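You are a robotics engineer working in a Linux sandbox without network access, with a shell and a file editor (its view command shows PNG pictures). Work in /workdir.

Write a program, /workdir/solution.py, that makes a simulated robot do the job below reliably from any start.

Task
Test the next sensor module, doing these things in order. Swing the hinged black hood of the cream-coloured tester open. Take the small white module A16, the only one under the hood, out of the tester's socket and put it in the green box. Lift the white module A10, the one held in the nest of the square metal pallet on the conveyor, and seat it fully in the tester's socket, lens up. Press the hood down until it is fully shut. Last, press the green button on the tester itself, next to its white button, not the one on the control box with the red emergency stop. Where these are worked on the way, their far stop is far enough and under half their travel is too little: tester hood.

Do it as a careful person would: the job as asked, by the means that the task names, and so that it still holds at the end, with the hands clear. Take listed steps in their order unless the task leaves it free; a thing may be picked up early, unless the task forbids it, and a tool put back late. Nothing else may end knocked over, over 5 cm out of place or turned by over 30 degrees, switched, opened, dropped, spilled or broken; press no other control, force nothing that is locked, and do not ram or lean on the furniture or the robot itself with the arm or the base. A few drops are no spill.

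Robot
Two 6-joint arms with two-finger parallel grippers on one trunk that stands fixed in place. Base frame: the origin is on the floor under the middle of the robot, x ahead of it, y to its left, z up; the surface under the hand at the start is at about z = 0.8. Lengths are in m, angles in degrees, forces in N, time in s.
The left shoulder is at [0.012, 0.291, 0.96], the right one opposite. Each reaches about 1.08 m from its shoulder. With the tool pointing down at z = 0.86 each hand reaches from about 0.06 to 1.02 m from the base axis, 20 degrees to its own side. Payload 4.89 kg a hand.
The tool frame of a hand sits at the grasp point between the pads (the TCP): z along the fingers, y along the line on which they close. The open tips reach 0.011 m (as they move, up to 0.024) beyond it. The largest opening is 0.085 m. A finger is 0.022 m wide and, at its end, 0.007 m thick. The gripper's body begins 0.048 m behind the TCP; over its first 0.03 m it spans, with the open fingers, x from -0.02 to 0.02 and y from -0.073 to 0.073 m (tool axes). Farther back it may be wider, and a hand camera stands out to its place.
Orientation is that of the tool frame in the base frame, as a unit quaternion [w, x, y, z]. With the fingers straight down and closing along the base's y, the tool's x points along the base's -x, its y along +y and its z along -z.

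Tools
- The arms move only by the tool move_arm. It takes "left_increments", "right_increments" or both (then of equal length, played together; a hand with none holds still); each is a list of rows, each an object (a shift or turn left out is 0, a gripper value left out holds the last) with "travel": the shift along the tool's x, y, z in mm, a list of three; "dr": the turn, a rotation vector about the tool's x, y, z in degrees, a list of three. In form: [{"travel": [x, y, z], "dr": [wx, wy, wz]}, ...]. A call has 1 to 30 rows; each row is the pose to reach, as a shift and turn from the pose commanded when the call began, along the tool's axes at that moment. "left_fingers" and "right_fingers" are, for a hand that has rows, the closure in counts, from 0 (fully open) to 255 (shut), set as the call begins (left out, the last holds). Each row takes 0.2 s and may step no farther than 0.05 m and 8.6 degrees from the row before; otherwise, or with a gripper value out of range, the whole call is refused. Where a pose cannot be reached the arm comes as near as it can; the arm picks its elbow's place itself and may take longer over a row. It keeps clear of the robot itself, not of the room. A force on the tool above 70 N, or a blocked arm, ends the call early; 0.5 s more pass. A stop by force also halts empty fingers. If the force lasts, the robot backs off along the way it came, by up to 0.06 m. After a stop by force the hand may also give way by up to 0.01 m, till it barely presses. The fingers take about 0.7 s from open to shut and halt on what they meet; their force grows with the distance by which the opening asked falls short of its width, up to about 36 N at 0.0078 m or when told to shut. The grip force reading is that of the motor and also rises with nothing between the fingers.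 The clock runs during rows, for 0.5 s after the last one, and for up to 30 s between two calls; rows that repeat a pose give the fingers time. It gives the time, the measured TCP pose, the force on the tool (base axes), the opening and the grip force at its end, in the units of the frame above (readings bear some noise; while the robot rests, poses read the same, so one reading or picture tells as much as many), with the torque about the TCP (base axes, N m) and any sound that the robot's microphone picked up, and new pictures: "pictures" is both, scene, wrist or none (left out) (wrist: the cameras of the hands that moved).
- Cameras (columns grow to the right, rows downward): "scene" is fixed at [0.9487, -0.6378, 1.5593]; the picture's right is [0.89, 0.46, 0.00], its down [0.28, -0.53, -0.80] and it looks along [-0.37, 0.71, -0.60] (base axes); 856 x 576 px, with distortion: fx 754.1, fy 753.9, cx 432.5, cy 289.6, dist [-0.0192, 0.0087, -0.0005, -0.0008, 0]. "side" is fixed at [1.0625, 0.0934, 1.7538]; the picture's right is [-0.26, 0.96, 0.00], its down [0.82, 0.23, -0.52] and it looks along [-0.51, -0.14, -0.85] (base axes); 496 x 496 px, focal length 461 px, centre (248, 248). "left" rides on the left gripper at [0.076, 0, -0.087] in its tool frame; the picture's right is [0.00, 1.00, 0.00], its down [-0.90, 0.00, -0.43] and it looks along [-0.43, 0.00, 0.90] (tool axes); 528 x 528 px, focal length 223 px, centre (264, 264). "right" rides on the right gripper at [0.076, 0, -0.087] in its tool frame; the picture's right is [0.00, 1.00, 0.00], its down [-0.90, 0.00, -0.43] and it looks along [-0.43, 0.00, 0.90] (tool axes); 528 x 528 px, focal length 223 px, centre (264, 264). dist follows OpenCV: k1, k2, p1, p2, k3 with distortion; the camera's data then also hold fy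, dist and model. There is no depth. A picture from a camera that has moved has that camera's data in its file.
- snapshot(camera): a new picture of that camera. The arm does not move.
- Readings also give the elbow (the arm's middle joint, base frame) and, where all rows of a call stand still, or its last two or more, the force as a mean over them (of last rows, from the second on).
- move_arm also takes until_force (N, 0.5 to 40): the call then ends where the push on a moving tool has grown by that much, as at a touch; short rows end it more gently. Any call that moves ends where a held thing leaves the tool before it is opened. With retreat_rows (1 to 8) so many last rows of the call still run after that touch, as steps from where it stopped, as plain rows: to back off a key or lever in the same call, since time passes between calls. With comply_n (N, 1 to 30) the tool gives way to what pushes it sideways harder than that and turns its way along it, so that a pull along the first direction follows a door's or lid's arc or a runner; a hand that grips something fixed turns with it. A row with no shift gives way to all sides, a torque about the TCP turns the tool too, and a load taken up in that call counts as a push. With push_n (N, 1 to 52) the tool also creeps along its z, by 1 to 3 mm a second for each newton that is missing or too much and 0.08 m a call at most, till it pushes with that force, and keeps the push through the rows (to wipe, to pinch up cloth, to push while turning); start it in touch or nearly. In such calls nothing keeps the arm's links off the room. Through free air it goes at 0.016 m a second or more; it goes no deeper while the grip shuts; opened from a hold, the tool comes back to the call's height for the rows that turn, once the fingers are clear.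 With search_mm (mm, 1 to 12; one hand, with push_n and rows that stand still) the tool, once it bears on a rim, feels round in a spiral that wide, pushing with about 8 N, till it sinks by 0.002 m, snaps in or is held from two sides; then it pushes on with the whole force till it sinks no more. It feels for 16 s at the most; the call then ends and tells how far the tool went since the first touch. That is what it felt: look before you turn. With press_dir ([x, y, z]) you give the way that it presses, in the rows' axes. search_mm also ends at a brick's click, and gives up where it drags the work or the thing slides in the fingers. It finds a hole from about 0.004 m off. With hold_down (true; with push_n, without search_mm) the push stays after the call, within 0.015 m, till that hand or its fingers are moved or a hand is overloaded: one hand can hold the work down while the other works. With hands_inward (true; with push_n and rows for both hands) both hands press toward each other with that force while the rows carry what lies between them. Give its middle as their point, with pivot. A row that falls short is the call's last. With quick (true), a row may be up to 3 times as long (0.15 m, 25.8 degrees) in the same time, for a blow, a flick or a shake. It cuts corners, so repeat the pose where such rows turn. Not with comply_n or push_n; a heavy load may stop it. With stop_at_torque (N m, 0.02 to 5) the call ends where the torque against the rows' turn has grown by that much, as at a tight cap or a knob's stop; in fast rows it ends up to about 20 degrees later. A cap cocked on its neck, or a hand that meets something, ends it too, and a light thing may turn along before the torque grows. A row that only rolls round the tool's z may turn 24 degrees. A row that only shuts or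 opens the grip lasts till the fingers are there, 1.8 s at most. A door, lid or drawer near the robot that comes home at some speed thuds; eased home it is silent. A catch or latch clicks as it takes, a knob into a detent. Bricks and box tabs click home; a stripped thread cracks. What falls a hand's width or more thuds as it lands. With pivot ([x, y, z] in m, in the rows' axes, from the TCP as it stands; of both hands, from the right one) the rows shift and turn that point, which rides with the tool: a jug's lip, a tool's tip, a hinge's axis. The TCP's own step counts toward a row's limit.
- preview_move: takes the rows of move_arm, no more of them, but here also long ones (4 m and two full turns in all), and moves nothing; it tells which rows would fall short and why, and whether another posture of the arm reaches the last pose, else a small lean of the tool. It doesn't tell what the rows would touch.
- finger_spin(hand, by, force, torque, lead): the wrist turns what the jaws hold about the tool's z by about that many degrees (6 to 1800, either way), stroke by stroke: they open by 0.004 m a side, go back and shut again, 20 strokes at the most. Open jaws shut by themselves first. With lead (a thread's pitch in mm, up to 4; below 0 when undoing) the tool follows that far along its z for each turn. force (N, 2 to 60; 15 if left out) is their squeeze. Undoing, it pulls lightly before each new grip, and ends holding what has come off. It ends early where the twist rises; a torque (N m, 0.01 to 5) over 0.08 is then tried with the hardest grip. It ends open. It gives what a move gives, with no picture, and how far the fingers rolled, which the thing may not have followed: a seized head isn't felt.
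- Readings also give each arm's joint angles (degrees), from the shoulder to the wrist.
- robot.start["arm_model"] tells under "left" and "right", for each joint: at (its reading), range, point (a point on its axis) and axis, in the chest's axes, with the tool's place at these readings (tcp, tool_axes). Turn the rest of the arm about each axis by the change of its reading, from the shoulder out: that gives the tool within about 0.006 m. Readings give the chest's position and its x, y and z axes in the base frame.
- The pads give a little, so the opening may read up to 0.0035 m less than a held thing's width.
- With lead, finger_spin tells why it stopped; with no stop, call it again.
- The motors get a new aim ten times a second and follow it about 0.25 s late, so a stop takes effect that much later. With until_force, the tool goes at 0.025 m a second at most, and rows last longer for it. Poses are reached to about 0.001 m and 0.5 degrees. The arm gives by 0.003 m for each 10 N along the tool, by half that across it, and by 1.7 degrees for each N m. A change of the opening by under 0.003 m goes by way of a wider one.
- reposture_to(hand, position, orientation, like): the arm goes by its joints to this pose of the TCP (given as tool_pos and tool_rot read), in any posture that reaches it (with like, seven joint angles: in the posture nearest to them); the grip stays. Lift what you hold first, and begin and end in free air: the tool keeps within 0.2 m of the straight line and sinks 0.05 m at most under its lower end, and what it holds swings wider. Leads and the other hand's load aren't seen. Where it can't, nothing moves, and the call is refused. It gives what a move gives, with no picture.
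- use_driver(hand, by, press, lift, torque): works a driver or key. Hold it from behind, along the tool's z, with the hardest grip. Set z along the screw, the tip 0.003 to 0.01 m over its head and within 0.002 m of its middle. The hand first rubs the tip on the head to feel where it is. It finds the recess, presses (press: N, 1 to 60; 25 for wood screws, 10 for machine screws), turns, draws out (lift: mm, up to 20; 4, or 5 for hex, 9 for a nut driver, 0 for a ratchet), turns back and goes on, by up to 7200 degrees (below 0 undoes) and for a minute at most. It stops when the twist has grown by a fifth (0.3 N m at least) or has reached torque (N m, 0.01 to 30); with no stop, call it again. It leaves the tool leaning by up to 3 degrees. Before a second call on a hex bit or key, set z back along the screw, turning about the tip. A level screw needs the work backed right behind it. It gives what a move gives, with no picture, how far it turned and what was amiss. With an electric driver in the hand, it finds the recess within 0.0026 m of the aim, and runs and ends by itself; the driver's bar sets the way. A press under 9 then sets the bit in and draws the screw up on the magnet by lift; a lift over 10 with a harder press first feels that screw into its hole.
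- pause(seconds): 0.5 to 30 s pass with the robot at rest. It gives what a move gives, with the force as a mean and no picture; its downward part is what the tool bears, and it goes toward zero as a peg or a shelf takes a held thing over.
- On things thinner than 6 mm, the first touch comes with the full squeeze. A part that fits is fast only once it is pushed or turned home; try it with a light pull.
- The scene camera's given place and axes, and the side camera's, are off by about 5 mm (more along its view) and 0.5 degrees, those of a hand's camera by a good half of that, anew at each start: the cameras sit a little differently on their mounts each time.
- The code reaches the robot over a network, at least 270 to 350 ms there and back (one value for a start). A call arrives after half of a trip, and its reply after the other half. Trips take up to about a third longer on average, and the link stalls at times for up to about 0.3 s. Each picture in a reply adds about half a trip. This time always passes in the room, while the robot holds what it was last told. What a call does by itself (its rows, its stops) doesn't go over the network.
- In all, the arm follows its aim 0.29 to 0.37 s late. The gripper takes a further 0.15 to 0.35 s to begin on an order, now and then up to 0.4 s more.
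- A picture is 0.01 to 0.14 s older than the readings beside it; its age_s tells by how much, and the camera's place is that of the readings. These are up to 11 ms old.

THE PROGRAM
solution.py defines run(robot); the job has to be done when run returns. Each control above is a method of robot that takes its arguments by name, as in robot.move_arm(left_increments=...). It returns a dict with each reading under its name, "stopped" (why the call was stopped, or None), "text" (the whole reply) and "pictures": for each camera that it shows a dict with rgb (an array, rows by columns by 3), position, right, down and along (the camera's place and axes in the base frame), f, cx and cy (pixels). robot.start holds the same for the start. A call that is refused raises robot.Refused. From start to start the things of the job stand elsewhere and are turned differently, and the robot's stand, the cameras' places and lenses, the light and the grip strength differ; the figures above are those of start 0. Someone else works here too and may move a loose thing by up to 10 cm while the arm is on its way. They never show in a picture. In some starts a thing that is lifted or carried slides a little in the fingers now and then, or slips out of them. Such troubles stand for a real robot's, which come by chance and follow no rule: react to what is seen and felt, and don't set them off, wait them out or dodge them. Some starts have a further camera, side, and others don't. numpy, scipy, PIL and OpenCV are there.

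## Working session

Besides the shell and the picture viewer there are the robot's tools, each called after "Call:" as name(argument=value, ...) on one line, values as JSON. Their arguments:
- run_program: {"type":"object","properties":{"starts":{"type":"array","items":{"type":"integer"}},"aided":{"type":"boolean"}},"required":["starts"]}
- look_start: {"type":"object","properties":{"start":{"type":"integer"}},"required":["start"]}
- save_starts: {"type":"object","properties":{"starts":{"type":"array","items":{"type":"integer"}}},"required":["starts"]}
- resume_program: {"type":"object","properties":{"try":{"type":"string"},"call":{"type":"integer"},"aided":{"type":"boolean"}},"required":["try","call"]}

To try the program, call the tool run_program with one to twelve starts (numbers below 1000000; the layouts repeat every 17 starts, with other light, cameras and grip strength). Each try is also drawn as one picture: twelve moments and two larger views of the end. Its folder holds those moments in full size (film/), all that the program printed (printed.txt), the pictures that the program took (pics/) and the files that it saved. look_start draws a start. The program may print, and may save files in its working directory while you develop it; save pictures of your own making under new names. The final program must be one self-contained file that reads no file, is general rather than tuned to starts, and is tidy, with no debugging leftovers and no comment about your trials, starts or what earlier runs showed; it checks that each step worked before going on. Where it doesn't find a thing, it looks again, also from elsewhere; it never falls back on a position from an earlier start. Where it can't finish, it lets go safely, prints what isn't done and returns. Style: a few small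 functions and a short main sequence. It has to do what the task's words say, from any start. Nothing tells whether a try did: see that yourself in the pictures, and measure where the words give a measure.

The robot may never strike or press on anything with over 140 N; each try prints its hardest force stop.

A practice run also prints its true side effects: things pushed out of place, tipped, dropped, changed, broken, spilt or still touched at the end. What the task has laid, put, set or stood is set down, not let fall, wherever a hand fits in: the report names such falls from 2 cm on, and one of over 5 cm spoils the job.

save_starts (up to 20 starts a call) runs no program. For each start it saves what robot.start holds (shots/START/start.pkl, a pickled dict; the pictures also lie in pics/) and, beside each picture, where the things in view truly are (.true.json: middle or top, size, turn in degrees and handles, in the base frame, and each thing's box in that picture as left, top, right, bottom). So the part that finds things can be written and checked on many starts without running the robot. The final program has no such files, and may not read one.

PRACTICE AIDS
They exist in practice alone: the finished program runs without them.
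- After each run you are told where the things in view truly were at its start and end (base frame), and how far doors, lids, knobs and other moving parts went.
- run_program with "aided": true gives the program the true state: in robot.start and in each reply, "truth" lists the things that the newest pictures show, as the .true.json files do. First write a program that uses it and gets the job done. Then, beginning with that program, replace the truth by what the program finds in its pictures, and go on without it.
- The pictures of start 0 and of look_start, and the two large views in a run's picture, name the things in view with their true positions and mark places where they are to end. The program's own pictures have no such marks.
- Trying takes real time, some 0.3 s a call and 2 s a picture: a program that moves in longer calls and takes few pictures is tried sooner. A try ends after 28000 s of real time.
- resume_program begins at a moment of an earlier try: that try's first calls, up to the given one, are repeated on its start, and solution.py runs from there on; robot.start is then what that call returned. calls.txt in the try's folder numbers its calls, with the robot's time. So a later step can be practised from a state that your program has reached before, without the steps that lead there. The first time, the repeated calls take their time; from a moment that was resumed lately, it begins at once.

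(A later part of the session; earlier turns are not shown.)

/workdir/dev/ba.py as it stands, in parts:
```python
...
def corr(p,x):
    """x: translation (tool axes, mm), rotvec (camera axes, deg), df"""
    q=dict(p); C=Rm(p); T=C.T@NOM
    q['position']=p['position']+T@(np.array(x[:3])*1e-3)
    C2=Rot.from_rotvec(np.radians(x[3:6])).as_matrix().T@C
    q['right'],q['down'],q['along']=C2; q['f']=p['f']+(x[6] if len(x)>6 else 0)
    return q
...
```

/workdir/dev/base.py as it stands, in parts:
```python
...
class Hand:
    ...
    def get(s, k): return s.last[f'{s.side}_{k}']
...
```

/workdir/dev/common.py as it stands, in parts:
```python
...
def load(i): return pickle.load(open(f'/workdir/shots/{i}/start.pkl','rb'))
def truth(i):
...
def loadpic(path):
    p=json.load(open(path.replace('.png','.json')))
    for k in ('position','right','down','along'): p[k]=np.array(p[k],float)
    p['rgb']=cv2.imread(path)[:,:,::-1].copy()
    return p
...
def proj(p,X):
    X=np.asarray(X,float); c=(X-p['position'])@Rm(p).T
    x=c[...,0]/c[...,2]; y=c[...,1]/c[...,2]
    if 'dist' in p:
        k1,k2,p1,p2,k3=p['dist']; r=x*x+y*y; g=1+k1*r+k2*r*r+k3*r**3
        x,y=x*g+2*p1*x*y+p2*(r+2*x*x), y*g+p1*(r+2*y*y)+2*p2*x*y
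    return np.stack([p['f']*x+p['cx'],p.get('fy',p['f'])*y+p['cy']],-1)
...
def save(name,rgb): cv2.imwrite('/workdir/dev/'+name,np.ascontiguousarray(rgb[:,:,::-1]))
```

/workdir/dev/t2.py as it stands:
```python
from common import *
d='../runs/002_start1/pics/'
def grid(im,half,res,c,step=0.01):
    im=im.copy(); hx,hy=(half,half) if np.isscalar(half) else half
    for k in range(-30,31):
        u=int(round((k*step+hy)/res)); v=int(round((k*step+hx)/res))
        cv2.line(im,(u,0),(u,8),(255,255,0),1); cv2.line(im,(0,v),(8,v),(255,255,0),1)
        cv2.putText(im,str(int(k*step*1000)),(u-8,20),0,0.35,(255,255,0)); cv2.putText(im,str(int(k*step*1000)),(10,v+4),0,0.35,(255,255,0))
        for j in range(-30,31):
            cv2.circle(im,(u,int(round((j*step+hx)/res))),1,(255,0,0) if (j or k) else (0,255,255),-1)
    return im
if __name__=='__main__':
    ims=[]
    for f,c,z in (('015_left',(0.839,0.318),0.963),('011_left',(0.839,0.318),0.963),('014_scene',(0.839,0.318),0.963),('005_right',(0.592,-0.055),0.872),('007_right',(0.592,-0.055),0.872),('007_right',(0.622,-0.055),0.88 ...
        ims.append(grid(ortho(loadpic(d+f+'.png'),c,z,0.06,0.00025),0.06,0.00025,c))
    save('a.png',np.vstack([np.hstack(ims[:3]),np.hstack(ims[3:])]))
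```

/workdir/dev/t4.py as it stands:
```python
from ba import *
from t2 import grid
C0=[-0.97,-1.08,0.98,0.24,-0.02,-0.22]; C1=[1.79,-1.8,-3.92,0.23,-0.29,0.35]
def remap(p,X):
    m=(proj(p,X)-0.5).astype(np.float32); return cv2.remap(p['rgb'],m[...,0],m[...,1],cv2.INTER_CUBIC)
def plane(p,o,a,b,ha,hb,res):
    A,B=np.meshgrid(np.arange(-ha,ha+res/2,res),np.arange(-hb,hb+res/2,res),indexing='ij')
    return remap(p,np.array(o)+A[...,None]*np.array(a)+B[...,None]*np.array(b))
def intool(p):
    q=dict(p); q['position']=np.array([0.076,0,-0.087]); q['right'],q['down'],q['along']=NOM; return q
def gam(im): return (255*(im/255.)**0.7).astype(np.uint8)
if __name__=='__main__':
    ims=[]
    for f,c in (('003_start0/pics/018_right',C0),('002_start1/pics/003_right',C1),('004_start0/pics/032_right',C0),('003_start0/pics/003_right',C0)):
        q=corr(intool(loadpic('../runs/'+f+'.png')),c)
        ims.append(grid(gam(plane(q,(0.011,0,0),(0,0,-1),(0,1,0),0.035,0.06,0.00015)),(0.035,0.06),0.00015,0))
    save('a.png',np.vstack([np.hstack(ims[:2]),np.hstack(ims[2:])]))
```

View /workdir/dev/a.png

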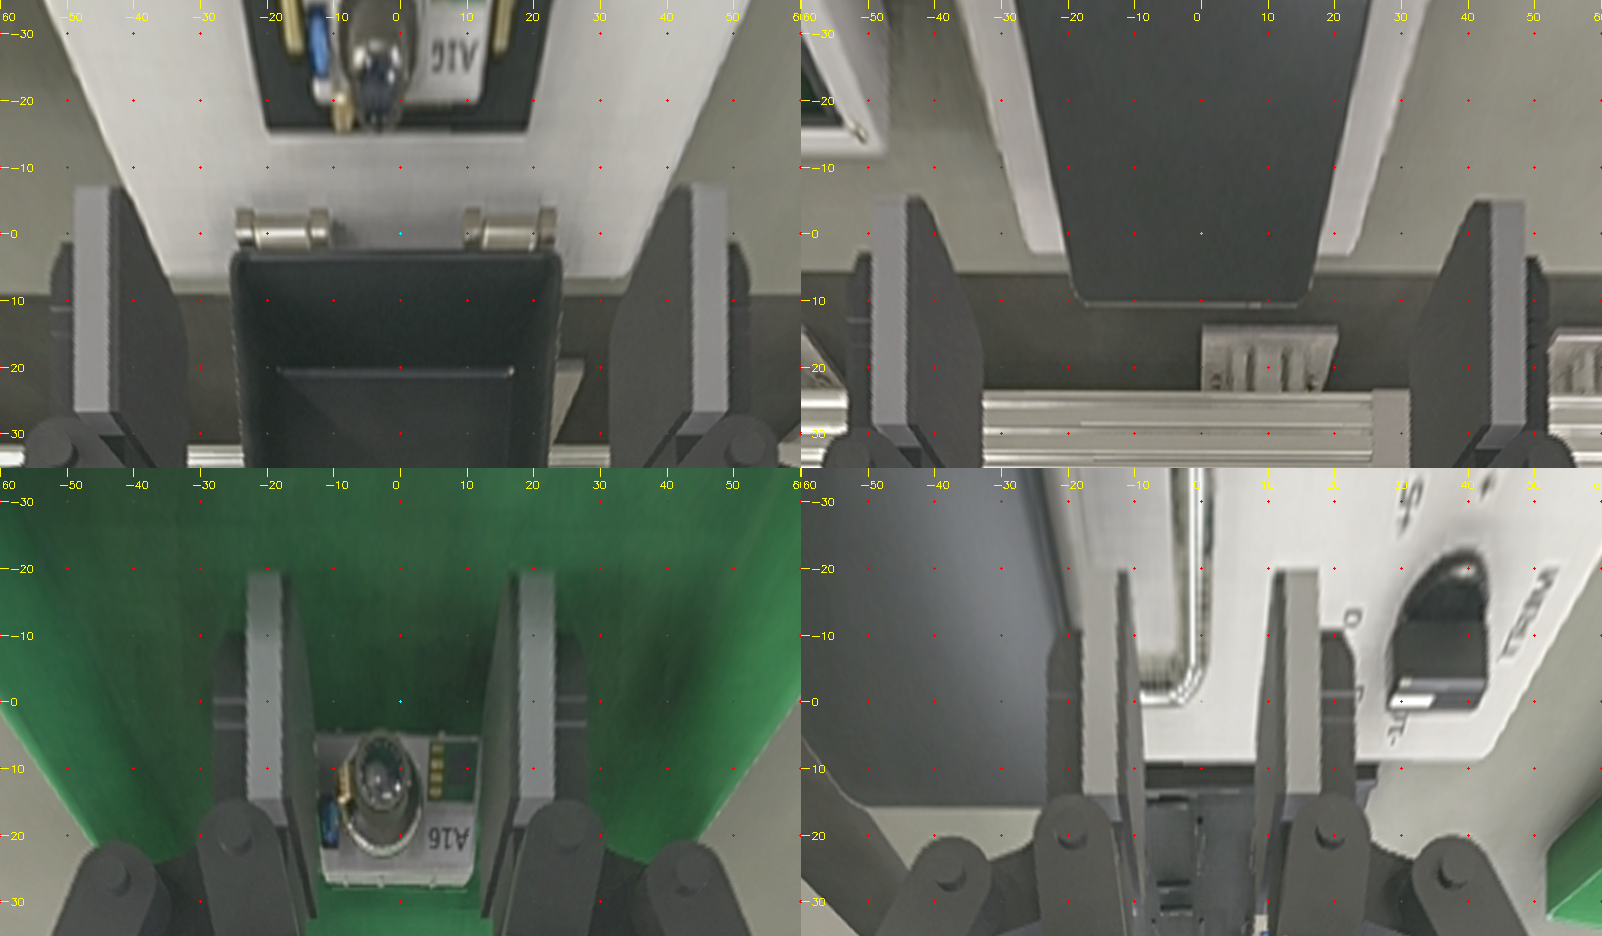

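```bash
cd /workdir/dev; cat > t5.py <<'E'
from t4 import *
def heights(files,S,c):
    P=[corr(loadpic(f),c) for f in files]
    for name,o,h in (('labels',(-0.146,-0.033),(0.006,0.026)),('display',(-0.094,-0.028),(0.011,0.028)),('dialtxt',(-0.10,0.037),(0.006,0.02))):
        best=[]
        for z in np.arange(0.832,0.850,0.0002):
            I=[plane(p,(S[0]+o[0],S[1]+o[1],z),(1,0,0),(0,1,0),*h,0.0004).astype(float).mean(2).ravel() for p in P]
            best.append((np.corrcoef(I).mean(),z))
        print(name,np.round(max(best),4))
    return P
g=lambda r,ns:[f'../runs/{r}/pics/{n:03d}_right.png' for n in ns]
A=heights(g('002_start1',(3,5,6,7,9)),(0.622,-0.055),C1)
B=heights(g('003_start0',(2,3,5,6)),(0.672,-0.105),C0)
ims=[grid(plane(p,(S[0]-0.05,S[1],0.84),(1,0,0),(0,1,0),0.125,0.095,0.00035),(0.125,0.095),0.00035,0) for p,S in ((A[0],(0.622,-0.055)),(B[0],(0.672,-0.105)),(corr(loadpic(g('004_start0',[36])[0]),C0),(0.672,-0.105)))]
save('a.png',np.hstack(ims))
E
python3 t5.py
```

```text
labels [0.6135 0.8404]
display [0.9324 0.8422]
dialtxt [0.6335 0.841 ]
labels [0.8269 0.8392]
display [0.9739 0.841 ]
dialtxt [0.5421 0.85  ]
```

View /workdir/dev/a.png

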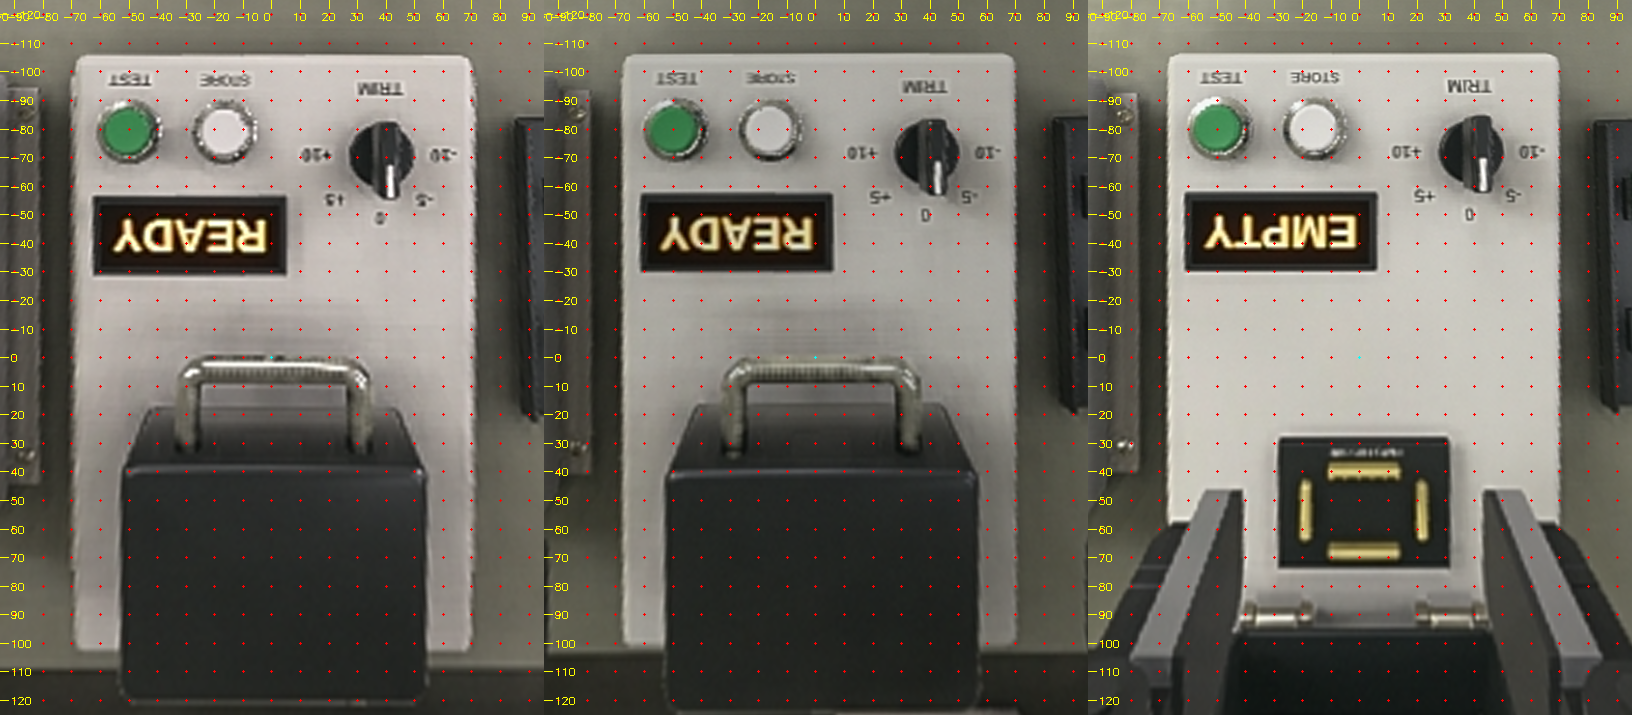

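```bash
cd /workdir/dev; cat > cal.py <<'E'
from t4 import *
from scipy.optimize import minimize
from scipy.ndimage import map_coordinates
def tip(w): return 0.011+np.sqrt(0.0571**2-(w/2-0.0049)**2)-0.043
def pairs(w):
    z=tip(w)*1e3; h=w*500; A=[];B=[];G=[]
    for s in (-1,1):
        for t in np.linspace(z-35,z-7,12): A.append((11,s*(h+1.9),t)); B.append((11,s*(h+0.5),t)); G.append(0)
        for t in np.linspace(z-35,z-16,12): A.append((11,s*(h+5.7),t)); B.append((11,s*(h+7.1),t)); G.append(1)
        for t in np.linspace(h+2.4,h+5.2,6): A.append((11,s*t,z-36.7)); B.append((11,s*t,z-38.3)); G.append(2)
        for t in np.linspace(h+2.4,h+5.2,6): A.append((11,s*t,z-5.2)); B.append((11,s*t,z-2.8)); G.append(3)
    return np.array(A)*1e-3,np.array(B)*1e-3,np.array(G)
def calib(pics,w):
    A,B,G=pairs(w); q=intool(pics[0])
    gs=[np.log(cv2.GaussianBlur(p['rgb'].astype(np.float32).mean(2),(0,0),0.7)+20) for p in pics]
    def score(D,parts=False):
        a,b=[(proj(q,P[None]-np.atleast_2d(D)[:,None])-0.5).transpose(2,0,1)[::-1] for P in (A,B)]
        t=0
        for g in gs:
            e=map_coordinates(g,a,order=1)-map_coordinates(g,b,order=1)
            e[:,G==3]=abs(e[:,G==3]); t=t+np.tanh(e/0.4)
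        t/=len(gs)
        return [round(float(t[0,G==k].mean()),2) for k in range(4)] if parts else t.mean(1)
    r=np.arange(-9,9.1,0.75)*1e-3
    D=np.stack(np.meshgrid(r,r,r*1.4),-1).reshape(-1,3)
    s=score(D); d=D[s.argmax()]
    o=minimize(lambda x:-score(x*1e-3)[0],d*1e3,method='Nelder-Mead',options=dict(initial_simplex=d*1e3+np.vstack([np.zeros(3),np.eye(3)*0.5]),xatol=0.02))
    far=np.linalg.norm(D-d,axis=1)>0.003
    return o.x.round(1),round(-o.fun,2),round(s[far].max(),2),score(o.x*1e-3,True)
if __name__=='__main__':
    al=[]
    for i in range(17):
        s=load(i); out=[]
        for h in ('left','right'):
            r=calib([s['pictures'][h]],s[h+'_opening']); out+=r; al.append(r[0])
        print(i,*out)
    print(np.mean(al,0),np.std(al,0))
    for r,h,ns in (('002_start1','right',(0,3,5,6,7,9)),('002_start1','left',(0,1,2,11,13,14)),('003_start0','right',(0,2,15,16,18))):
        for n in ns: print(r,h,n,*calib([loadpic(f'../runs/{r}/pics/{n:03d}_{h}.png')],0.0852))
    for n,w in ((23,0.0442),(34,0.0461),(36,0.0461),(38,0.0461),(32,0.0339)): print(n,*calib([loadpic(f'../runs/004_start0/pics/{n:03d}_right.png')],w))
E
time python3 cal.py
```

```text
0 [-2.2  1.6  3.2] 0.82 0.66 [0.91, 0.94, 0.75, 0.5] [-0.6 -0.9  1.2] 0.8 0.65 [0.92, 0.95, 0.85, 0.23]
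1 [-2.4 -4.  10.5] 0.77 0.6 [0.87, 0.91, 0.73, 0.32] [ 1.8 -2.3 -1.4] 0.88 0.66 [0.9, 0.94, 0.77, 0.86]
2 [-1.2 -0.4  5.1] 0.89 0.6 [0.92, 0.95, 0.79, 0.83] [-2.   4.1  2.4] 0.87 0.6 [0.9, 0.94, 0.84, 0.69]
3 [-0.4 -1.9 -2.2] 0.85 0.64 [0.94, 0.96, 0.75, 0.58] [-0.7  0.2  2.9] 0.86 0.64 [0.87, 0.92, 0.78, 0.8]
4 [ 0.5 -0.7 -0.9] 0.81 0.67 [0.92, 0.95, 0.71, 0.42] [-0.6 -0.7  4.3] 0.91 0.72 [0.92, 0.95, 0.82, 0.9]
5 [-0.3  0.7 -3.2] 0.87 0.66 [0.92, 0.95, 0.73, 0.77] [ 2.  -1.9  0.3] 0.85 0.68 [0.93, 0.95, 0.81, 0.53]
6 [-1.5 -1.5  4.8] 0.83 0.66 [0.93, 0.94, 0.82, 0.41] [-2.  -1.   2.8] 0.82 0.63 [0.9, 0.94, 0.79, 0.45]
7 [-1.2 -1.8  0.1] 0.86 0.68 [0.93, 0.95, 0.7, 0.72] [-0.9  0.2 -1.9] 0.88 0.68 [0.89, 0.93, 0.78, 0.84]
8 [-3.3  1.9 -1.2] 0.89 0.65 [0.94, 0.96, 0.71, 0.84] [ 1.7 -0.3 -5.3] 0.82 0.62 [0.9, 0.93, 0.78, 0.49]
9 [ 0.8  1.  -2. ] 0.85 0.65 [0.9, 0.94, 0.71, 0.74] [ 0.6 -3.4  0.6] 0.91 0.68 [0.92, 0.96, 0.8, 0.89]
10 [0.8 1.1 5.3] 0.75 0.58 [0.85, 0.89, 0.69, 0.3] [-1.  -0.1 -4. ] 0.81 0.66 [0.87, 0.91, 0.84, 0.49]
11 [ 3.1 -1.9 -4.5] 0.79 0.63 [0.88, 0.92, 0.69, 0.45] [0.4 2.4 0.9] 0.81 0.65 [0.92, 0.95, 0.84, 0.29]
12 [ 0.8 -1.8 -1.6] 0.84 0.69 [0.94, 0.96, 0.74, 0.51] [-0.8 -1.7  1.4] 0.77 0.63 [0.85, 0.9, 0.84, 0.3]
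13 [4.  2.  4.6] 0.84 0.65 [0.92, 0.95, 0.77, 0.53] [-2.3  2.8  6.5] 0.87 0.64 [0.91, 0.94, 0.83, 0.68]
14 [0.8 1.1 1.1] 0.84 0.65 [0.93, 0.96, 0.72, 0.52] [-0.2  2.1 -1.5] 0.88 0.67 [0.9, 0.94, 0.75, 0.84]
15 [-3.6  0.   5. ] 0.81 0.63 [0.88, 0.92, 0.69, 0.56] [-2.9  0.1  1.6] 0.87 0.66 [0.89, 0.92, 0.78, 0.85]
16 [-2.6 -1.9 -0.8] 0.8 0.62 [0.91, 0.93, 0.78, 0.31] [ 1.5 -2.5  0.7] 0.86 0.64 [0.92, 0.96, 0.84, 0.59]
[-0.40882353 -0.27647059  1.02352941] [1.77918812 1.83592561 3.41510992]
002_start1 right 0 [ 1.8 -2.3 -1.6] 0.88 0.66 [0.9, 0.94, 0.76, 0.86]
002_start1 right 3 [ 1.9 -2.3 -1.4] 0.78 0.67 [0.9, 0.95, 0.76, 0.22]
002_start1 right 5 [ 2.  -2.3 -1.3] 0.79 0.66 [0.9, 0.95, 0.77, 0.29]
002_start1 right 6 [ 1.9 -2.3 -1.4] 0.86 0.65 [0.89, 0.93, 0.78, 0.77]
002_start1 right 7 [ 1.9 -2.3 -1.3] 0.86 0.62 [0.87, 0.92, 0.81, 0.78]
002_start1 right 9 [ 1.9 -2.3 -1.4] 0.79 0.63 [0.84, 0.89, 0.57, 0.7]
002_start1 left 0 [-2.4 -4.  10.5] 0.77 0.6 [0.87, 0.91, 0.73, 0.32]
002_start1 left 1 [-2.4 -4.  10.5] 0.74 0.62 [0.87, 0.9, 0.66, 0.24]
002_start1 left 2 [-2.5 -4.  10.5] 0.78 0.6 [0.86, 0.91, 0.66, 0.46]
002_start1 left 11 [-2.5 -3.9 10.6] 0.81 0.63 [0.87, 0.91, 0.77, 0.54]
002_start1 left 13 [-2.5 -3.9 10.4] 0.82 0.68 [0.86, 0.91, 0.74, 0.66]
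002_start1 left 14 [-2.4 -3.9 10.7] 0.81 0.71 [0.87, 0.91, 0.78, 0.5]
003_start0 right 0 [-0.8 -1.   1.4] 0.8 0.66 [0.92, 0.95, 0.85, 0.24]
003_start0 right 2 [-0.8 -1.   1.5] 0.81 0.66 [0.91, 0.95, 0.83, 0.29]
003_start0 right 15 [-0.7 -0.9  1.1] 0.89 0.67 [0.9, 0.93, 0.88, 0.78]
003_start0 right 16 [-0.7 -1.   1.4] 0.9 0.72 [0.91, 0.95, 0.83, 0.87]
003_start0 right 18 [-0.7 -1.   1.4] 0.83 0.65 [0.91, 0.95, 0.83, 0.39]
23 [-1.  -1.   2.6] 0.8 0.65 [0.91, 0.96, 0.79, 0.24]
34 [-1.  -1.   2.8] 0.83 0.68 [0.9, 0.96, 0.58, 0.65]
36 [-0.7 -1.1  2.3] 0.87 0.65 [0.91, 0.96, 0.75, 0.69]
38 [-0.7 -1.1  2.3] 0.85 0.64 [0.91, 0.96, 0.79, 0.58]
32 [-0.1 -1.1  1.4] 0.81 0.68 [0.89, 0.95, 0.59, 0.54]
real	0m7.590s
user	0m6.875s
sys	0m0.816s
```

```bash
cd /workdir/dev; cat > t6.py <<'E'
from t4 import *
CR=[-0.7,-1.0,1.3,0,0,0]; CL=[-2.2,1.6,3.2,0,0,0]
d='../runs/004_start0/pics/'
ims=[]
for f,c,o in (('038_right',CR,(0.672,-0.105,0.844)),('023_right',CR,(0.672,-0.105,0.854)),('023_right',CR,(0.672,-0.105,0.871)),('047_left',CL,(0.889,0.268,0.959)),('043_left',CL,(0.889,0.268,0.959)),('034_right',CR,(0.388,-0.014,0.824))):
    p=corr(loadpic(d+f+'.png'),c); print(f,(p['position']-o).round(4))
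    ims.append(grid(gam(plane(p,o,(1,0,0),(0,1,0),0.025,0.035,0.00014)),(0.025,0.035),0.00014,0,0.005))
a=np.vstack([np.hstack(ims[:3]),np.hstack(ims[3:])])
ims=[]
for p,o in ((corr(loadpic(d+'041_left.png'),CL),(0.889,0.268,0.959)),(load(0)['pictures']['side'],(0.889,0.268,0.959)),(load(9)['pictures']['scene'],(0.839,0.318,0.959))):
    ims.append(grid(gam(plane(p,o,(1,0,0),(0,1,0),0.1,0.1,0.0004)),0.1,0.0004,0,0.02))
save('a.png',np.vstack([a,np.hstack(ims)]))
E
python3 t6.py
```

```text
038_right [-0.0753  0.0006  0.1511]
023_right [-0.0758  0.0012  0.1261]
023_right [-0.0758  0.0012  0.1091]
047_left [-0.0734  0.0017  0.1004]
043_left [-0.0748  0.0018  0.1254]
034_right [-0.0754  0.0129  0.0904]
```

View /workdir/dev/a.png

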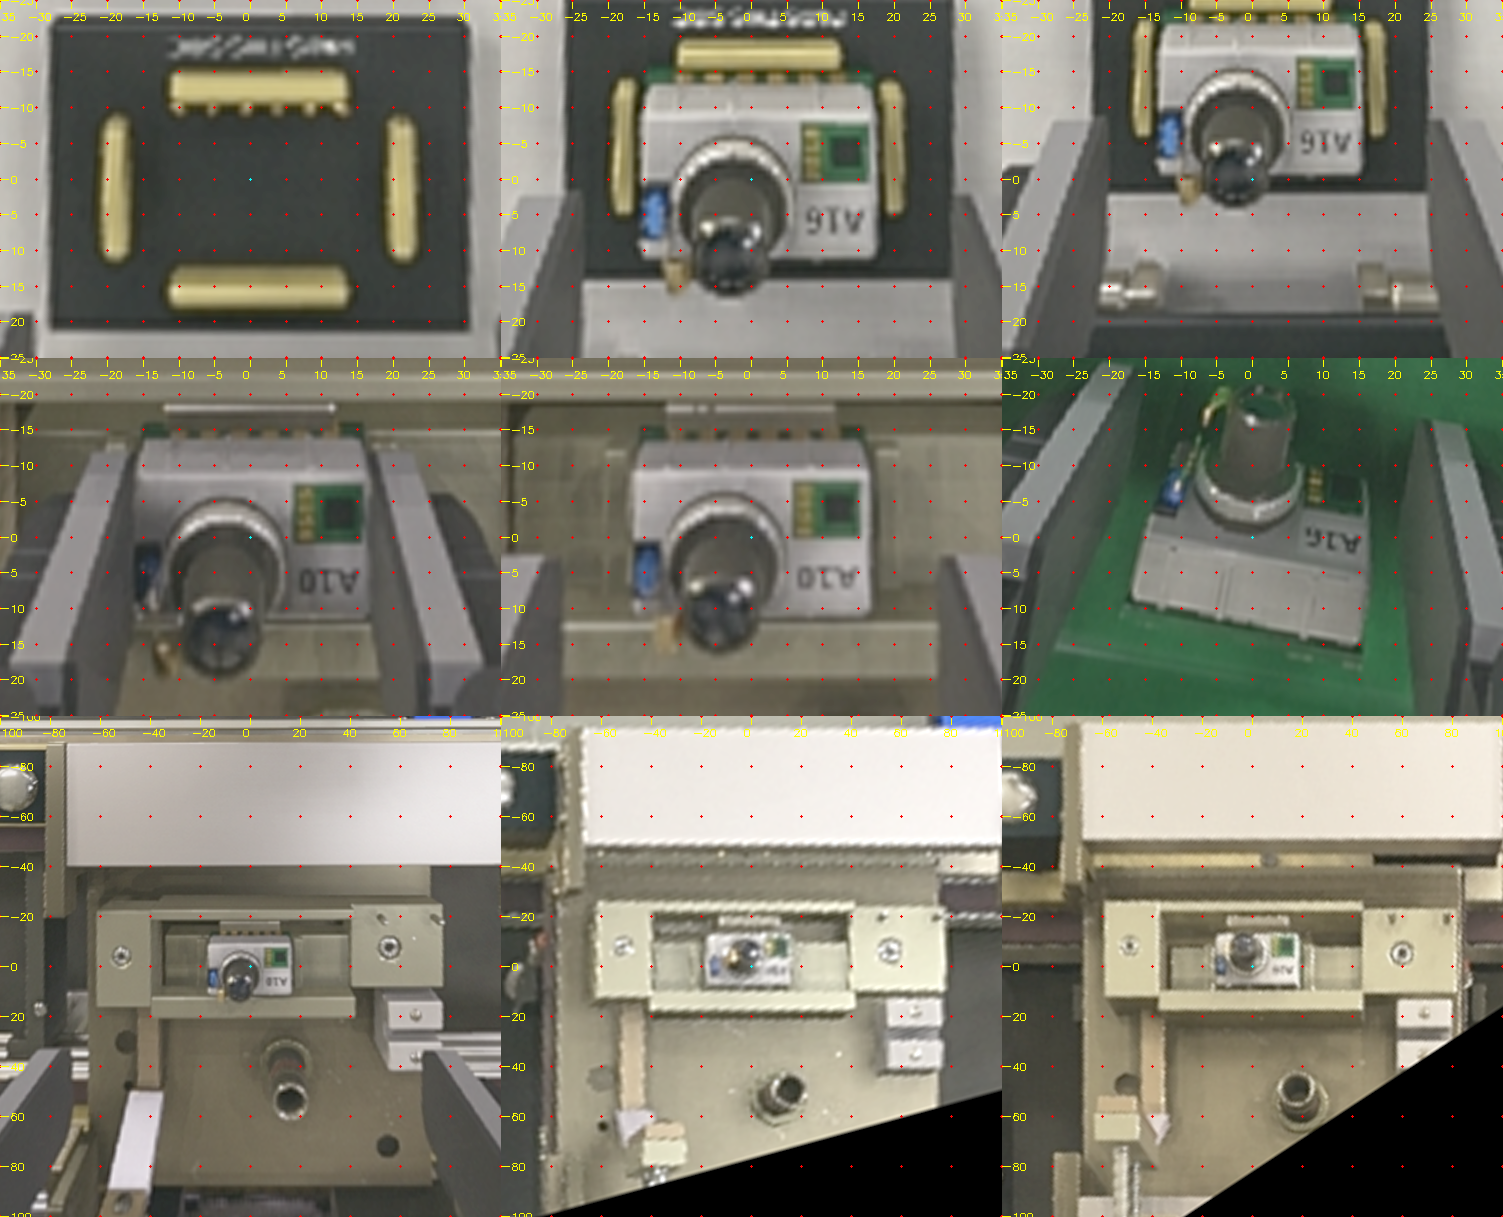

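```bash
cd /workdir/dev; cat > vis.py <<'E'
import itertools
from collections import namedtuple

import cv2
import numpy as np
from scipy.spatial.transform import Rotation, Slerp

MM = 0.001
X, Y, Z = np.eye(3)


def turn(axis, degrees):
    return Rotation.from_rotvec(np.radians(degrees) * axis)


class Pose(namedtuple("Pose", "pos rot score", defaults=[1.0])):
    """Place and orientation of a thing, with how well the pictures bear it out."""

    def at(self, *mm):
        return self.pos + self.rot.apply(np.array(mm, float) * MM)

    def local(self, points):
        return self.rot.inv().apply(points - self.pos)

    @property
    def yaw(self):
        x, y, _ = self.rot.apply(Y)
        return np.degrees(np.arctan2(-x, y))


# ---------------------------------------------------------------- what the things look like
Solid = namedtuple("Solid", "low high top side round")


def block(x0, x1, y0, y1, z0, z1, top, side=None):
    return Solid(np.array([x0, y0, z0]) * MM, np.array([x1, y1, z1]) * MM, top, side or top, False)


def stud(x, y, radius, z0, z1, top, side=None):
    return block(x - radius, x + radius, y - radius, y + radius, z0, z1, top, side)._replace(round=True)


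BENCH, CREAM, BLACK, STEEL = (130, 130, 112), (190, 186, 178), (36, 38, 38), (125, 122, 110)
BRASS, GREEN, WHITE, OLIVE = (165, 145, 75), (35, 110, 55), (165, 160, 160), (120, 116, 90)
MODULE = [
    block(-11, 11, -17, 17, 0, 1.6, (40, 80, 45)),
    block(-11.2, -10, -12, 13, 0, 1.7, (120, 100, 50)),
    block(-10.2, 10.2, -16.5, 16.5, 1.6, 10.8, WHITE),
    block(-8.5, -0.5, 6, 15.5, 10, 10.9, (35, 75, 45)),
    block(-8, -1, 6.3, 8.3, 10, 11, (130, 120, 55)),
    block(-6.5, -2, 9.5, 14, 10, 11.3, BLACK),
    block(3.7, 6.5, 6.5, 14.5, 10, 10.9, (110, 108, 108)),
    block(-0.5, 7, -16, -12.7, 10, 12.5, (40, 70, 130), (30, 40, 70)),
    stud(0, -3.7, 8, 10, 13.5, (90, 86, 80), WHITE),
    stud(0, -3.7, 6.7, 13, 16, (62, 58, 52)),
    stud(0, -3.7, 5, 16, 27, (45, 45, 48), (62, 58, 52)),
]
PANEL = [
    block(-176, 52, -80, 80, -45, -44, BENCH),
    block(-156, 52, -68.5, 68.5, -44, -4, CREAM, (150, 146, 138)),
    block(-107, -80, -62, 5.5, -4, -2, (32, 26, 22)),
    block(-99, -87.5, -55, -2, -3, -1.9, (130, 105, 60)),
    stud(-130, -50, 11, -4, 0, STEEL),
    stud(-130, -50, 8, 0, 3, (40, 135, 70)),
    stud(-130, -17, 11, -4, 0, STEEL),
    stud(-130, -17, 8, 0, 3, CREAM),
    stud(-122, 37, 11, -4, 4, BLACK),
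    block(-134, -110, 34, 40, 4, 14, BLACK),
]
SHUT_TESTER = PANEL + [
    block(-33, 33, -43, 43, -4, 39, (48, 50, 52), BLACK),
    block(-62.5, -55.5, -28, 28, 24.5, 31.5, STEEL),
    block(-59, -33, -29.5, -22.5, 24.5, 31.5, STEEL),
    block(-59, -33, 22.5, 29.5, 24.5, 31.5, STEEL),
]
SOCKET = [
    block(-30, 28, -38, 38, -5, -4, CREAM),
    block(-21.3, 21.3, -29.3, 29.3, -4, 0, BLACK),
    block(-16, -12.3, -12.5, 12.5, 0, 3, BRASS),
    block(12.3, 16, -12.5, 12.5, 0, 3, BRASS),
    block(-9.5, 9.5, -22, -18.5, 0, 3, BRASS),
    block(-9.5, 9.5, 18.5, 22, 0, 3, BRASS),
]
NEST = MODULE + [block(-16, 18, -27, 27, -1, 0, (95, 92, 70))]
PALLET = MODULE + [
    block(-40, 75, -90, 100, -60, -59, BLACK),
    block(-45, 75, -65, 75, -30, -16, OLIVE),
    block(-24, 20, -60, 77, -16, 0, (100, 96, 72)),
    block(-24, -19, -60, 77, 0, 9, (160, 156, 125), (70, 68, 50)),
    block(12, 20, -39, 42, 0, 9, (160, 156, 125), (70, 68, 50)),
    block(-24, 12, -60, -39, 0, 9, (160, 156, 125), (70, 68, 50)),
    block(-24, 12, 42, 77, 0, 9, (160, 156, 125), (70, 68, 50)),
    block(-95, -46, -68, 100, 5, 20, (215, 208, 200), OLIVE),
    block(-90, -55, -110, -76, -25, 0, BLACK),
    stud(52, 16, 8, -16, 14, (55, 52, 45)),
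]
BOX = [
    block(-62, 62, -78, 78, -1, 0, BENCH),
    block(-42, 42, -57.5, 57.5, 0, 2, GREEN),
    block(-42, -40, -57.5, 57.5, 0, 34, GREEN),
    block(40, 42, -57.5, 57.5, 0, 34, GREEN),
    block(-42, 42, -57.5, -55.5, 0, 34, GREEN),
    block(-42, 42, 55.5, 57.5, 0, 34, GREEN),
]


# ---------------------------------------------------------------- seeing
def tones(rgb):
    """Lightness and two hues; exposure and colour cast only add a constant to them."""
    mix = np.array([[1 / 3, 1.3, 0.5], [1 / 3, -1.3, 0.5], [1 / 3, 0, -1]], np.float32)
    return np.log(np.asarray(rgb, np.float32) + 25) @ mix


class View:
    """A picture with its camera's geometry; rows from `last_row` on are left out."""

    def __init__(self, picture, shift=0.0, last_row=None):
        self.rgb = np.ascontiguousarray(picture["rgb"])
        self.tones = tones(self.rgb)
        self.eye = np.array(picture["position"], float) + shift
        self.axes = np.array([picture[k] for k in ("right", "down", "along")], float)
        self.focal = np.array([picture["f"], picture.get("fy", picture["f"])], np.float32)
        self.centre = np.array([picture["cx"], picture["cy"]], np.float32) - 0.5
        self.dist = np.array(picture.get("dist", np.zeros(5)), np.float32)
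        self.last_row = last_row or len(self.rgb) - 1

    def pixels(self, points, shifts=np.zeros((1, 3))):
        """Columns and rows of the points, one line for each shift of them all."""
        base, moved = ((points - self.eye) @ self.axes.T).astype(np.float32), (shifts @ self.axes.T).astype(np.float32)
        depth = np.maximum(base[:, 2] + moved[:, 2:], 0.01)
        x, y = (base[:, 0] + moved[:, :1]) / depth, (base[:, 1] + moved[:, 1:2]) / depth
        if self.dist.any():
            k1, k2, p1, p2, k3 = self.dist
            r = np.minimum(x * x + y * y, 2)
            gain = 1 + r * (k1 + r * (k2 + r * k3)) + 2 * p1 * y + 2 * p2 * x
            x, y = x * gain + p2 * r, y * gain + p1 * r
        return x * self.focal[0] + self.centre[0], y * self.focal[1] + self.centre[1]

    def blurred(self, point, size):
        """The tones, with detail finer than `size` at that point smoothed away."""
        pixels = size * self.focal[0] / np.linalg.norm(point - self.eye)
        return cv2.GaussianBlur(self.tones, (0, 0), max(0.6, 0.5 * float(pixels)))


def surface(shape, pose, eye, spacing):
    """Points of a shape that an eye sees, about `spacing` apart, with their tones."""
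    eye = pose.local(eye)
    low, high = np.min([s.low for s in shape], 0), np.max([s.high for s in shape], 0)
    sight, radius = (low + high) / 2 - eye, np.linalg.norm(high - low) * 0.6
    across = np.linalg.svd(sight[None])[2][1:]
    ticks = np.arange(-radius, radius, spacing)
    rays = sight + np.stack(np.meshgrid(ticks, ticks), -1).reshape(-1, 2) @ turn(Z, 20).as_matrix()[:2, :2] @ across + 1e-9
    depth, colour = np.full(len(rays), np.inf), np.zeros_like(rays)
    for solid in shape:
        ends = (np.array([solid.low, solid.high]) - eye)[:, None] / rays
        near, far = ends.min(0), ends.max(0)
        if solid.round:
            off, a = (eye - (solid.low + solid.high) / 2)[:2], (rays[:, :2] ** 2).sum(1)
            b = rays[:, :2] @ off / a
            half = np.sqrt(np.maximum(b * b - (off @ off - ((solid.high - solid.low)[0] / 2) ** 2) / a, 0))
            near[:, :2], far[:, :2] = (-b - half)[:, None], (-b + half)[:, None]
        hit = (near.max(1) < far.min(1)) & (near.max(1) < depth)
        depth[hit] = near[hit].max(1)
        colour[hit] = np.where((near[hit].argmax(1) == 2)[:, None], solid.top, solid.side)
    seen = np.isfinite(depth) & (colour[:, 0] >= 0)
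    return pose.rot.apply(eye + rays[seen] * depth[seen, None]) + pose.pos, tones(colour[seen])


def likeness(view, image, points, expected, shifts):
    """Correlation of the picture with the expected tones, for each shift of the points."""
    scores = []
    for some in np.array_split(shifts, 1 + len(shifts) * len(points) // 200000):
        u, v = view.pixels(points, some)
        inside = ((u > 0) & (u < image.shape[1] - 1) & (v > 0) & (v < view.last_row)).astype(np.float32)
        found = cv2.remap(image, u, v, cv2.INTER_LINEAR) * inside[..., None]
        count = inside.sum(1) + 1e-3
        sum_f, sum_e = (inside[:, None] @ found)[:, 0], inside @ expected
        flat = found.reshape(len(some), -1)
        both = flat @ expected.ravel() - (sum_f * sum_e).sum(1) / count
        var_f = np.einsum("ij,ij->i", flat, flat) - (sum_f ** 2).sum(1) / count
        var_e = inside @ (expected ** 2).sum(1) - (sum_e ** 2).sum(1) / count
        spread = np.sqrt((np.abs(var_f) + 0.004 * count) * (np.abs(var_e) + 1e-3))
        scores.append(both / spread * np.minimum(1, count / (0.75 * len(points))))
    return np.concatenate(scores)


def grid(reach, step):
    return np.array(list(itertools.product(*[np.arange(-(r // step), r // step + 1) * step for r in reach])))


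def refine(view, shape, pose, detail, free=(X, Y), axis=Z):
    """Climb to the nearest best match, shifting along `free` and turning about `axis`."""
    image = view.blurred(pose.pos, detail)
    moves = np.array(list(itertools.product((0, -1, 1), repeat=len(free)))) @ np.array(free)
    for step in detail * np.array([2, 1, 0.5, 0.25, 0.1]):
        points, expected = surface(shape, pose, view.eye, detail)
        arms = points - pose.pos
        angle = np.degrees(step / np.sqrt((arms ** 2).sum(1).mean()))
        for _ in range(6):
            turns = [turn(axis, a) for a in (0, -angle, angle)]
            scores = np.array([likeness(view, image, pose.pos + t.apply(arms), expected, moves * step) for t in turns])
            i, j = np.unravel_index(scores.argmax(), scores.shape)
            pose, arms = Pose(pose.pos + moves[j] * step, turns[i] * pose.rot, scores[i, j]), turns[i].apply(arms)
            if i == j == 0:
                break
    return pose


def search(view, shape, centre, reach, rotations, step, detail):
    """Best match of a shape that rests within `reach` (x, y) of a point."""
    image, shifts, found = view.blurred(centre, 1.5 * step), grid((*reach, 0), step), []
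    for rot in rotations:
        points, expected = surface(shape, Pose(centre, rot), view.eye, 1.3 * step)
        scores = likeness(view, image, points - centre + centre, expected - expected.mean(0), shifts)
        for _ in range(3):
            best = scores.argmax()
            found.append(Pose(centre + shifts[best], rot, scores[best]))
            scores[np.linalg.norm(shifts - shifts[best], axis=1) < 4 * step] = -1
    found.sort(key=lambda pose: -pose.score)
    return max((refine(view, shape, pose, detail) for pose in found[:4]), key=lambda pose: pose.score)


def yaws(first, last, step):
    return [turn(Z, a) for a in np.arange(first, last + 1, step)]


def camera_offset(picture, tool, opening):
    """Where a hand's camera really sits (tool axes), from the grey edges of the open pads."""
    view, half = View(picture), opening / MM / 2
    bright, dark = [], []
    for side in (-1, 1):
        for z in np.linspace(-24, 4, 12):
            bright.append((11, side * (half + 1.9), z))
            dark.append((11, side * (half + 0.5), z))
        for z in np.linspace(-24, -5, 12):
            bright.append((11, side * (half + 5.7), z))
            dark.append((11, side * (half + 7.1), z))
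        for y in side * np.linspace(half + 2.4, half + 5.2, 6):
            bright += [(11, y, -25.7), (11, y, 5.8)]
            dark += [(11, y, -27.3), (11, y, 8.2)]
    at_tip = np.array(bright)[:, 2] > 5
    light = cv2.GaussianBlur(view.tones[..., 0], (0, 0), 0.7)
    offset = np.zeros(3)
    for reach, step in (((9, 9, 14), 1), ((1, 1, 1.5), 0.125)):
        offsets = offset + grid(reach, step) * MM
        a, b = (cv2.remap(light, *view.pixels(np.array([tool.at(*p) for p in edge]), -tool.rot.apply(offsets)), cv2.INTER_LINEAR)
                for edge in (bright, dark))
        scores = np.tanh(np.where(at_tip, np.abs(a - b), a - b) / 0.4).mean(1)
        offset = offsets[scores.argmax()]
    return offset, scores.max()
E
cat > tv.py <<'E'
from common import load,truth,loadpic,save
from vis import *
import time,sys
def toolpose(s,h):
    q=s[h+'_tool_rot']; return Pose(np.array(s[h+'_tool_pos']),Rotation.from_quat([q[1],q[2],q[3],q[0]]))
def e(p,t): return f"{np.round((p.pos-t)[:2]*1e3).astype(int)} {p.yaw:.0f} {p.score:.2f}"
if __name__=='__main__':
  for i in map(int,sys.argv[1:]):
    s=load(i); T=truth(i); S=np.array(T['tester socket']['top']); N=S+[0.217,0.373,0.105]; B=np.array(T['green pass box']['centre'])
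    out=[]; t=time.time()
    for c in ('scene','side'):
        if c not in s['pictures']: continue
        v=View(s['pictures'][c])
        out.append(c+' T '+e(search(v,SHUT_TESTER,np.array([0.62,-0.05,0.844]),(0.24,0.4),yaws(-24,24,12),0.008,0.003),S))
        out.append('N '+e(search(v,PALLET,S+[0.25,0.25,0.105],(0.15,0.4),yaws(0,0,12),0.005,0.002),N))
        out.append('B '+e(search(v,BOX,np.array([0.35,0,0.8]),(0.25,0.35),yaws(-90,60,30),0.01,0.003),B)+f"/{(T['green pass box']['yaw']+90)%180-90:.0f}")
    print(i,' | '.join(out),f'{time.time()-t:.1f}s')
E
time python3 tv.py $(seq 0 16)
```

```text
0 scene T [  4 -11] -0 0.76 | N [  4 -12] 1 0.78 | B [  7 -13] -10 0.70/-10 | side T [-4 -2] -0 0.78 | N [-1 -4] -1 0.77 | B [-4 -1] -9 0.77/-10 4.6s
1 scene T [3 5] 0 0.80 | N [4 5] -0 0.79 | B [6 5] 11 0.76/12 | side T [-3  5] -0 0.85 | N [11 26] -13 0.70 | B [-1  5] 14 0.70/12 4.7s
2 scene T [8 8] -0 0.70 | N [ 6 -5] 1 0.77 | B [11  9] -17 0.74/-20 | side T [0 1] -0 0.77 | N [2 4] -0 0.73 | B [-1  3] -20 0.78/-20 4.7s
3 scene T [ 1 -5] -0 0.80 | N [ 3 -5] -1 0.74 | B [ 3 -5] 37 0.81/37 | side T [-1 -3] 1 0.86 | N [ 2 -2] 0 0.75 | B [-1 -6] 37 0.68/37 4.6s
4 scene T [10 -3] 0 0.77 | N [ 3 -3] 2 0.77 | B [14 -8] -51 0.81/-51 | side T [-1 -3] 0 0.76 | N [  14 -456] 0 0.71 | B [ 0 -2] -54 0.75/-51 4.7s
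5 scene T [5 3] 1 0.75 | N [ 5 -1] 1 0.78 | B [6 0] -43 0.71/-41 | side T [0 0] -0 0.80 | N [ 5 -2] -1 0.72 | B [-3 -1] -40 0.79/-41 4.8s
6 scene T [11 11] 1 0.71 | N [ 8 -2] -0 0.69 | B [12  9] 69 0.71/64 | side T [-1  0] 1 0.86 | N [ 158 -190] 12 0.52 | B [-1 -3] -116 0.86/64 4.8s
7 scene T [-5  1] 1 0.77 | N [-3  6] -0 0.75 | B [-8 -1] -108 0.82/71 | side T [-9  0] 0 0.72 | N [-7  1] 0 0.74 | B [-11   0] 71 0.77/71 4.7s
8 scene T [-2  1] -0 0.78 | N [3 3] -1 0.79 | B [-4  2] -83 0.76/-86 | side T [ 5 -9] -0 0.66 | N [ 4 -9] 1 0.79 | B [  4 -12] 93 0.73/-86 4.5s
9 scene T [-2  5] 0 0.75 | N [  25 -448] 1 0.72 | B [-2  4] -68 0.75/-68 | side T [ 4 -8] 0 0.80 | N [ 2 -8] 0 0.78 | B [  7 -10] -68 0.77/-68 4.7s
10 scene T [1 4] -0 0.78 | N [ 3 -4] -2 0.76 | B [5 4] -29 0.72/-30 | side T [-12   8] 0 0.81 | N [-12  10] 1 0.77 | B [-13   7] -31 0.78/-30 4.9s
11 scene T [0 0] -0 0.78 | N [2 4] 1 0.78 | B [0 1] 9 0.81/9 | side T [3 5] 1 0.77 | N [  28 -444] 2 0.75 | B [2 3] 7 0.76/9 4.7s
12 scene T [-5  1] 1 0.71 | N [-7 -5] -0 0.76 | B [-1 -2] -83 0.73/-85 | side T [ 5 11] -0 0.67 | N [6 9] 1 0.50 | B [ 9 14] -82 0.71/-85 4.8s
13 scene T [-8  3] 1 0.62 | N [  21 -444] 0 0.71 | B [-13   3] -88 0.62/-88 | side T [ 0 -3] -0 0.78 | N [ 1 -3] 1 0.76 | B [-7 -2] -90 0.69/-88 4.6s
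14 scene T [ 9 -1] -0 0.78 | N [ 6 -9] -1 0.72 | B [15 -4] 47 0.78/44 | side T [ 6 13] 1 0.68 | N [  22 -434] 0 0.76 | B [28 10] -36 0.47/44 4.7s
15 scene T [ -9 -10] 0 0.80 | N [ -4 -10] -1 0.73 | B [ -9 -10] -97 0.81/81 | side T [-9 -4] -0 0.81 | N [-6 -2] -0 0.73 | B [-11  -4] 80 0.81/81 4.6s
16 scene T [10 15] -1 0.70 | N [8 3] 1 0.82 | B [16 19] 70 0.68/67 | side T [6 4] 0 0.76 | N [7 6] 1 0.75 | B [8 4] -113 0.61/67 4.7s
real	1m20.346s
user	1m37.320s
sys	0m0.250s
```

```bash
cd /workdir/dev; cat > tv2.py <<'E'
from tv import *
import vis
L=(160,156,125); D=(70,68,50)
FRAME=MODULE+[block(-34,30,-68,84,-17,-16,(110,104,78)),block(-24,20,-60,77,-16,0,(100,96,72),D),block(-24,-19,-60,77,0,9,L,D),block(12,20,-39,42,0,9,L,D),block(-24,12,-60,-39,0,9,L,D),block(-24,12,42,77,0,9,L,D)]
INNER=MODULE+[block(-24,20,-50,52,-1,0,(110,106,80),D),block(-24,-19,-50,52,0,9,L,D),block(12,20,-39,42,0,9,L,D),block(-24,12,-50,-39,0,9,L,D),block(-24,12,42,52,0,9,L,D)]
for i in map(int,sys.argv[1:]):
    s=load(i); T=truth(i); S=np.array(T['tester socket']['top']); N=S+[0.217,0.373,0.105]; out=[]
    for c in ('scene','side'):
        if c not in s['pictures']: continue
        v=View(s['pictures'][c])
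        for sh in (FRAME,INNER):
            a=search(v,sh,N,(0.02,0.02),yaws(0,0,1),0.003,0.0015)
            b=max((search(v,sh,N+o,r,yaws(0,0,1),0.003,0.0015) for o,r in (([0,-0.25,0],(0.12,0.2)),([0,0.15,0],(0.12,0.1)),([0.08,0,0],(0.04,0.05)),([-0.08,0,0],(0.04,0.05)))),key=lambda p:p.score)
            out.append(f'{e(a,N)}/{b.score:.2f}')
    print(i,' | '.join(out))
E
time python3 tv2.py $(seq 0 16)
```

```text
0 [  3 -14] 1 0.52/0.46 | [  3 -21] 1 0.44/0.42 | [-3 -2] 0 0.59/0.39 | [-2 -1] 0 0.54/0.28
1 [2 5] -0 0.57/0.43 | [3 5] 0 0.41/0.35 | [38 14] 13 0.03/0.55 | [-7  3] -0 0.17/0.46
2 [3 0] -0 0.62/0.41 | [3 0] 0 0.55/0.35 | [1 2] 0 0.62/0.46 | [ 2 -1] 2 0.43/0.39
3 [ 1 -3] 0 0.55/0.38 | [ 1 -2] 1 0.48/0.34 | [ 1 -3] -1 0.19/0.47 | [-1 -4] 1 0.40/0.41
4 [ 3 -3] 1 0.59/0.48 | [ 3 -9] 2 0.44/0.39 | [ 0 -4] -0 0.58/0.40 | [ 0 -4] -0 0.56/0.33
5 [3 3] 0 0.62/0.41 | [3 3] 1 0.58/0.37 | [ 4 -2] 0 0.58/0.45 | [ 5 -7] 2 0.44/0.39
6 [7 7] -0 0.64/0.49 | [7 6] 1 0.60/0.38 | [-53  -5] 14 0.13/0.39 | [-7 -9] -33 0.12/0.37
7 [-3  5] -0 0.60/0.46 | [-3  1] 1 0.42/0.41 | [-7  1] 0 0.58/0.38 | [-7  1] 0 0.59/0.32
8 [2 1] 0 0.57/0.36 | [2 1] 0 0.55/0.30 | [  4 -15] 1 0.53/0.48 | [  5 -24] 2 0.47/0.46
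9 [-2  2] -0 0.61/0.42 | [-3  2] 0 0.60/0.33 | [ 2 -9] -0 0.52/0.43 | [  2 -13] 1 0.36/0.34
10 [ 1 -1] -0 0.59/0.40 | [ 1 -1] 0 0.53/0.30 | [-12   9] 0 0.58/0.44 | [-12  10] 1 0.40/0.36
11 [2 3] -0 0.60/0.48 | [ 2 -2] 1 0.40/0.38 | [1 4] 0 0.66/0.42 | [1 4] 0 0.58/0.32
12 [-9 -2] 1 0.60/0.39 | [-9 -2] 1 0.52/0.33 | [5 8] -0 0.20/0.43 | [4 8] -0 0.32/0.32
13 [-9 -3] -1 0.59/0.46 | [-9 -2] -0 0.57/0.36 | [ 1 -4] 0 0.60/0.48 | [  1 -10] 2 0.42/0.39
14 [  5 -10] 0 0.59/0.45 | [  5 -17] 1 0.45/0.40 | [4 6] -0 0.60/0.43 | [4 7] -0 0.53/0.31
15 [-5 -8] -0 0.54/0.39 | [-5 -8] 0 0.47/0.35 | [-7 -3] 0 0.57/0.48 | [-7 -7] 2 0.48/0.42
16 [6 5] -0 0.62/0.43 | [6 5] 0 0.51/0.35 | [6 4] 0 0.59/0.47 | [ 7 -1] 2 0.40/0.38
real	3m2.345s
user	3m27.916s
sys	0m0.278s
```

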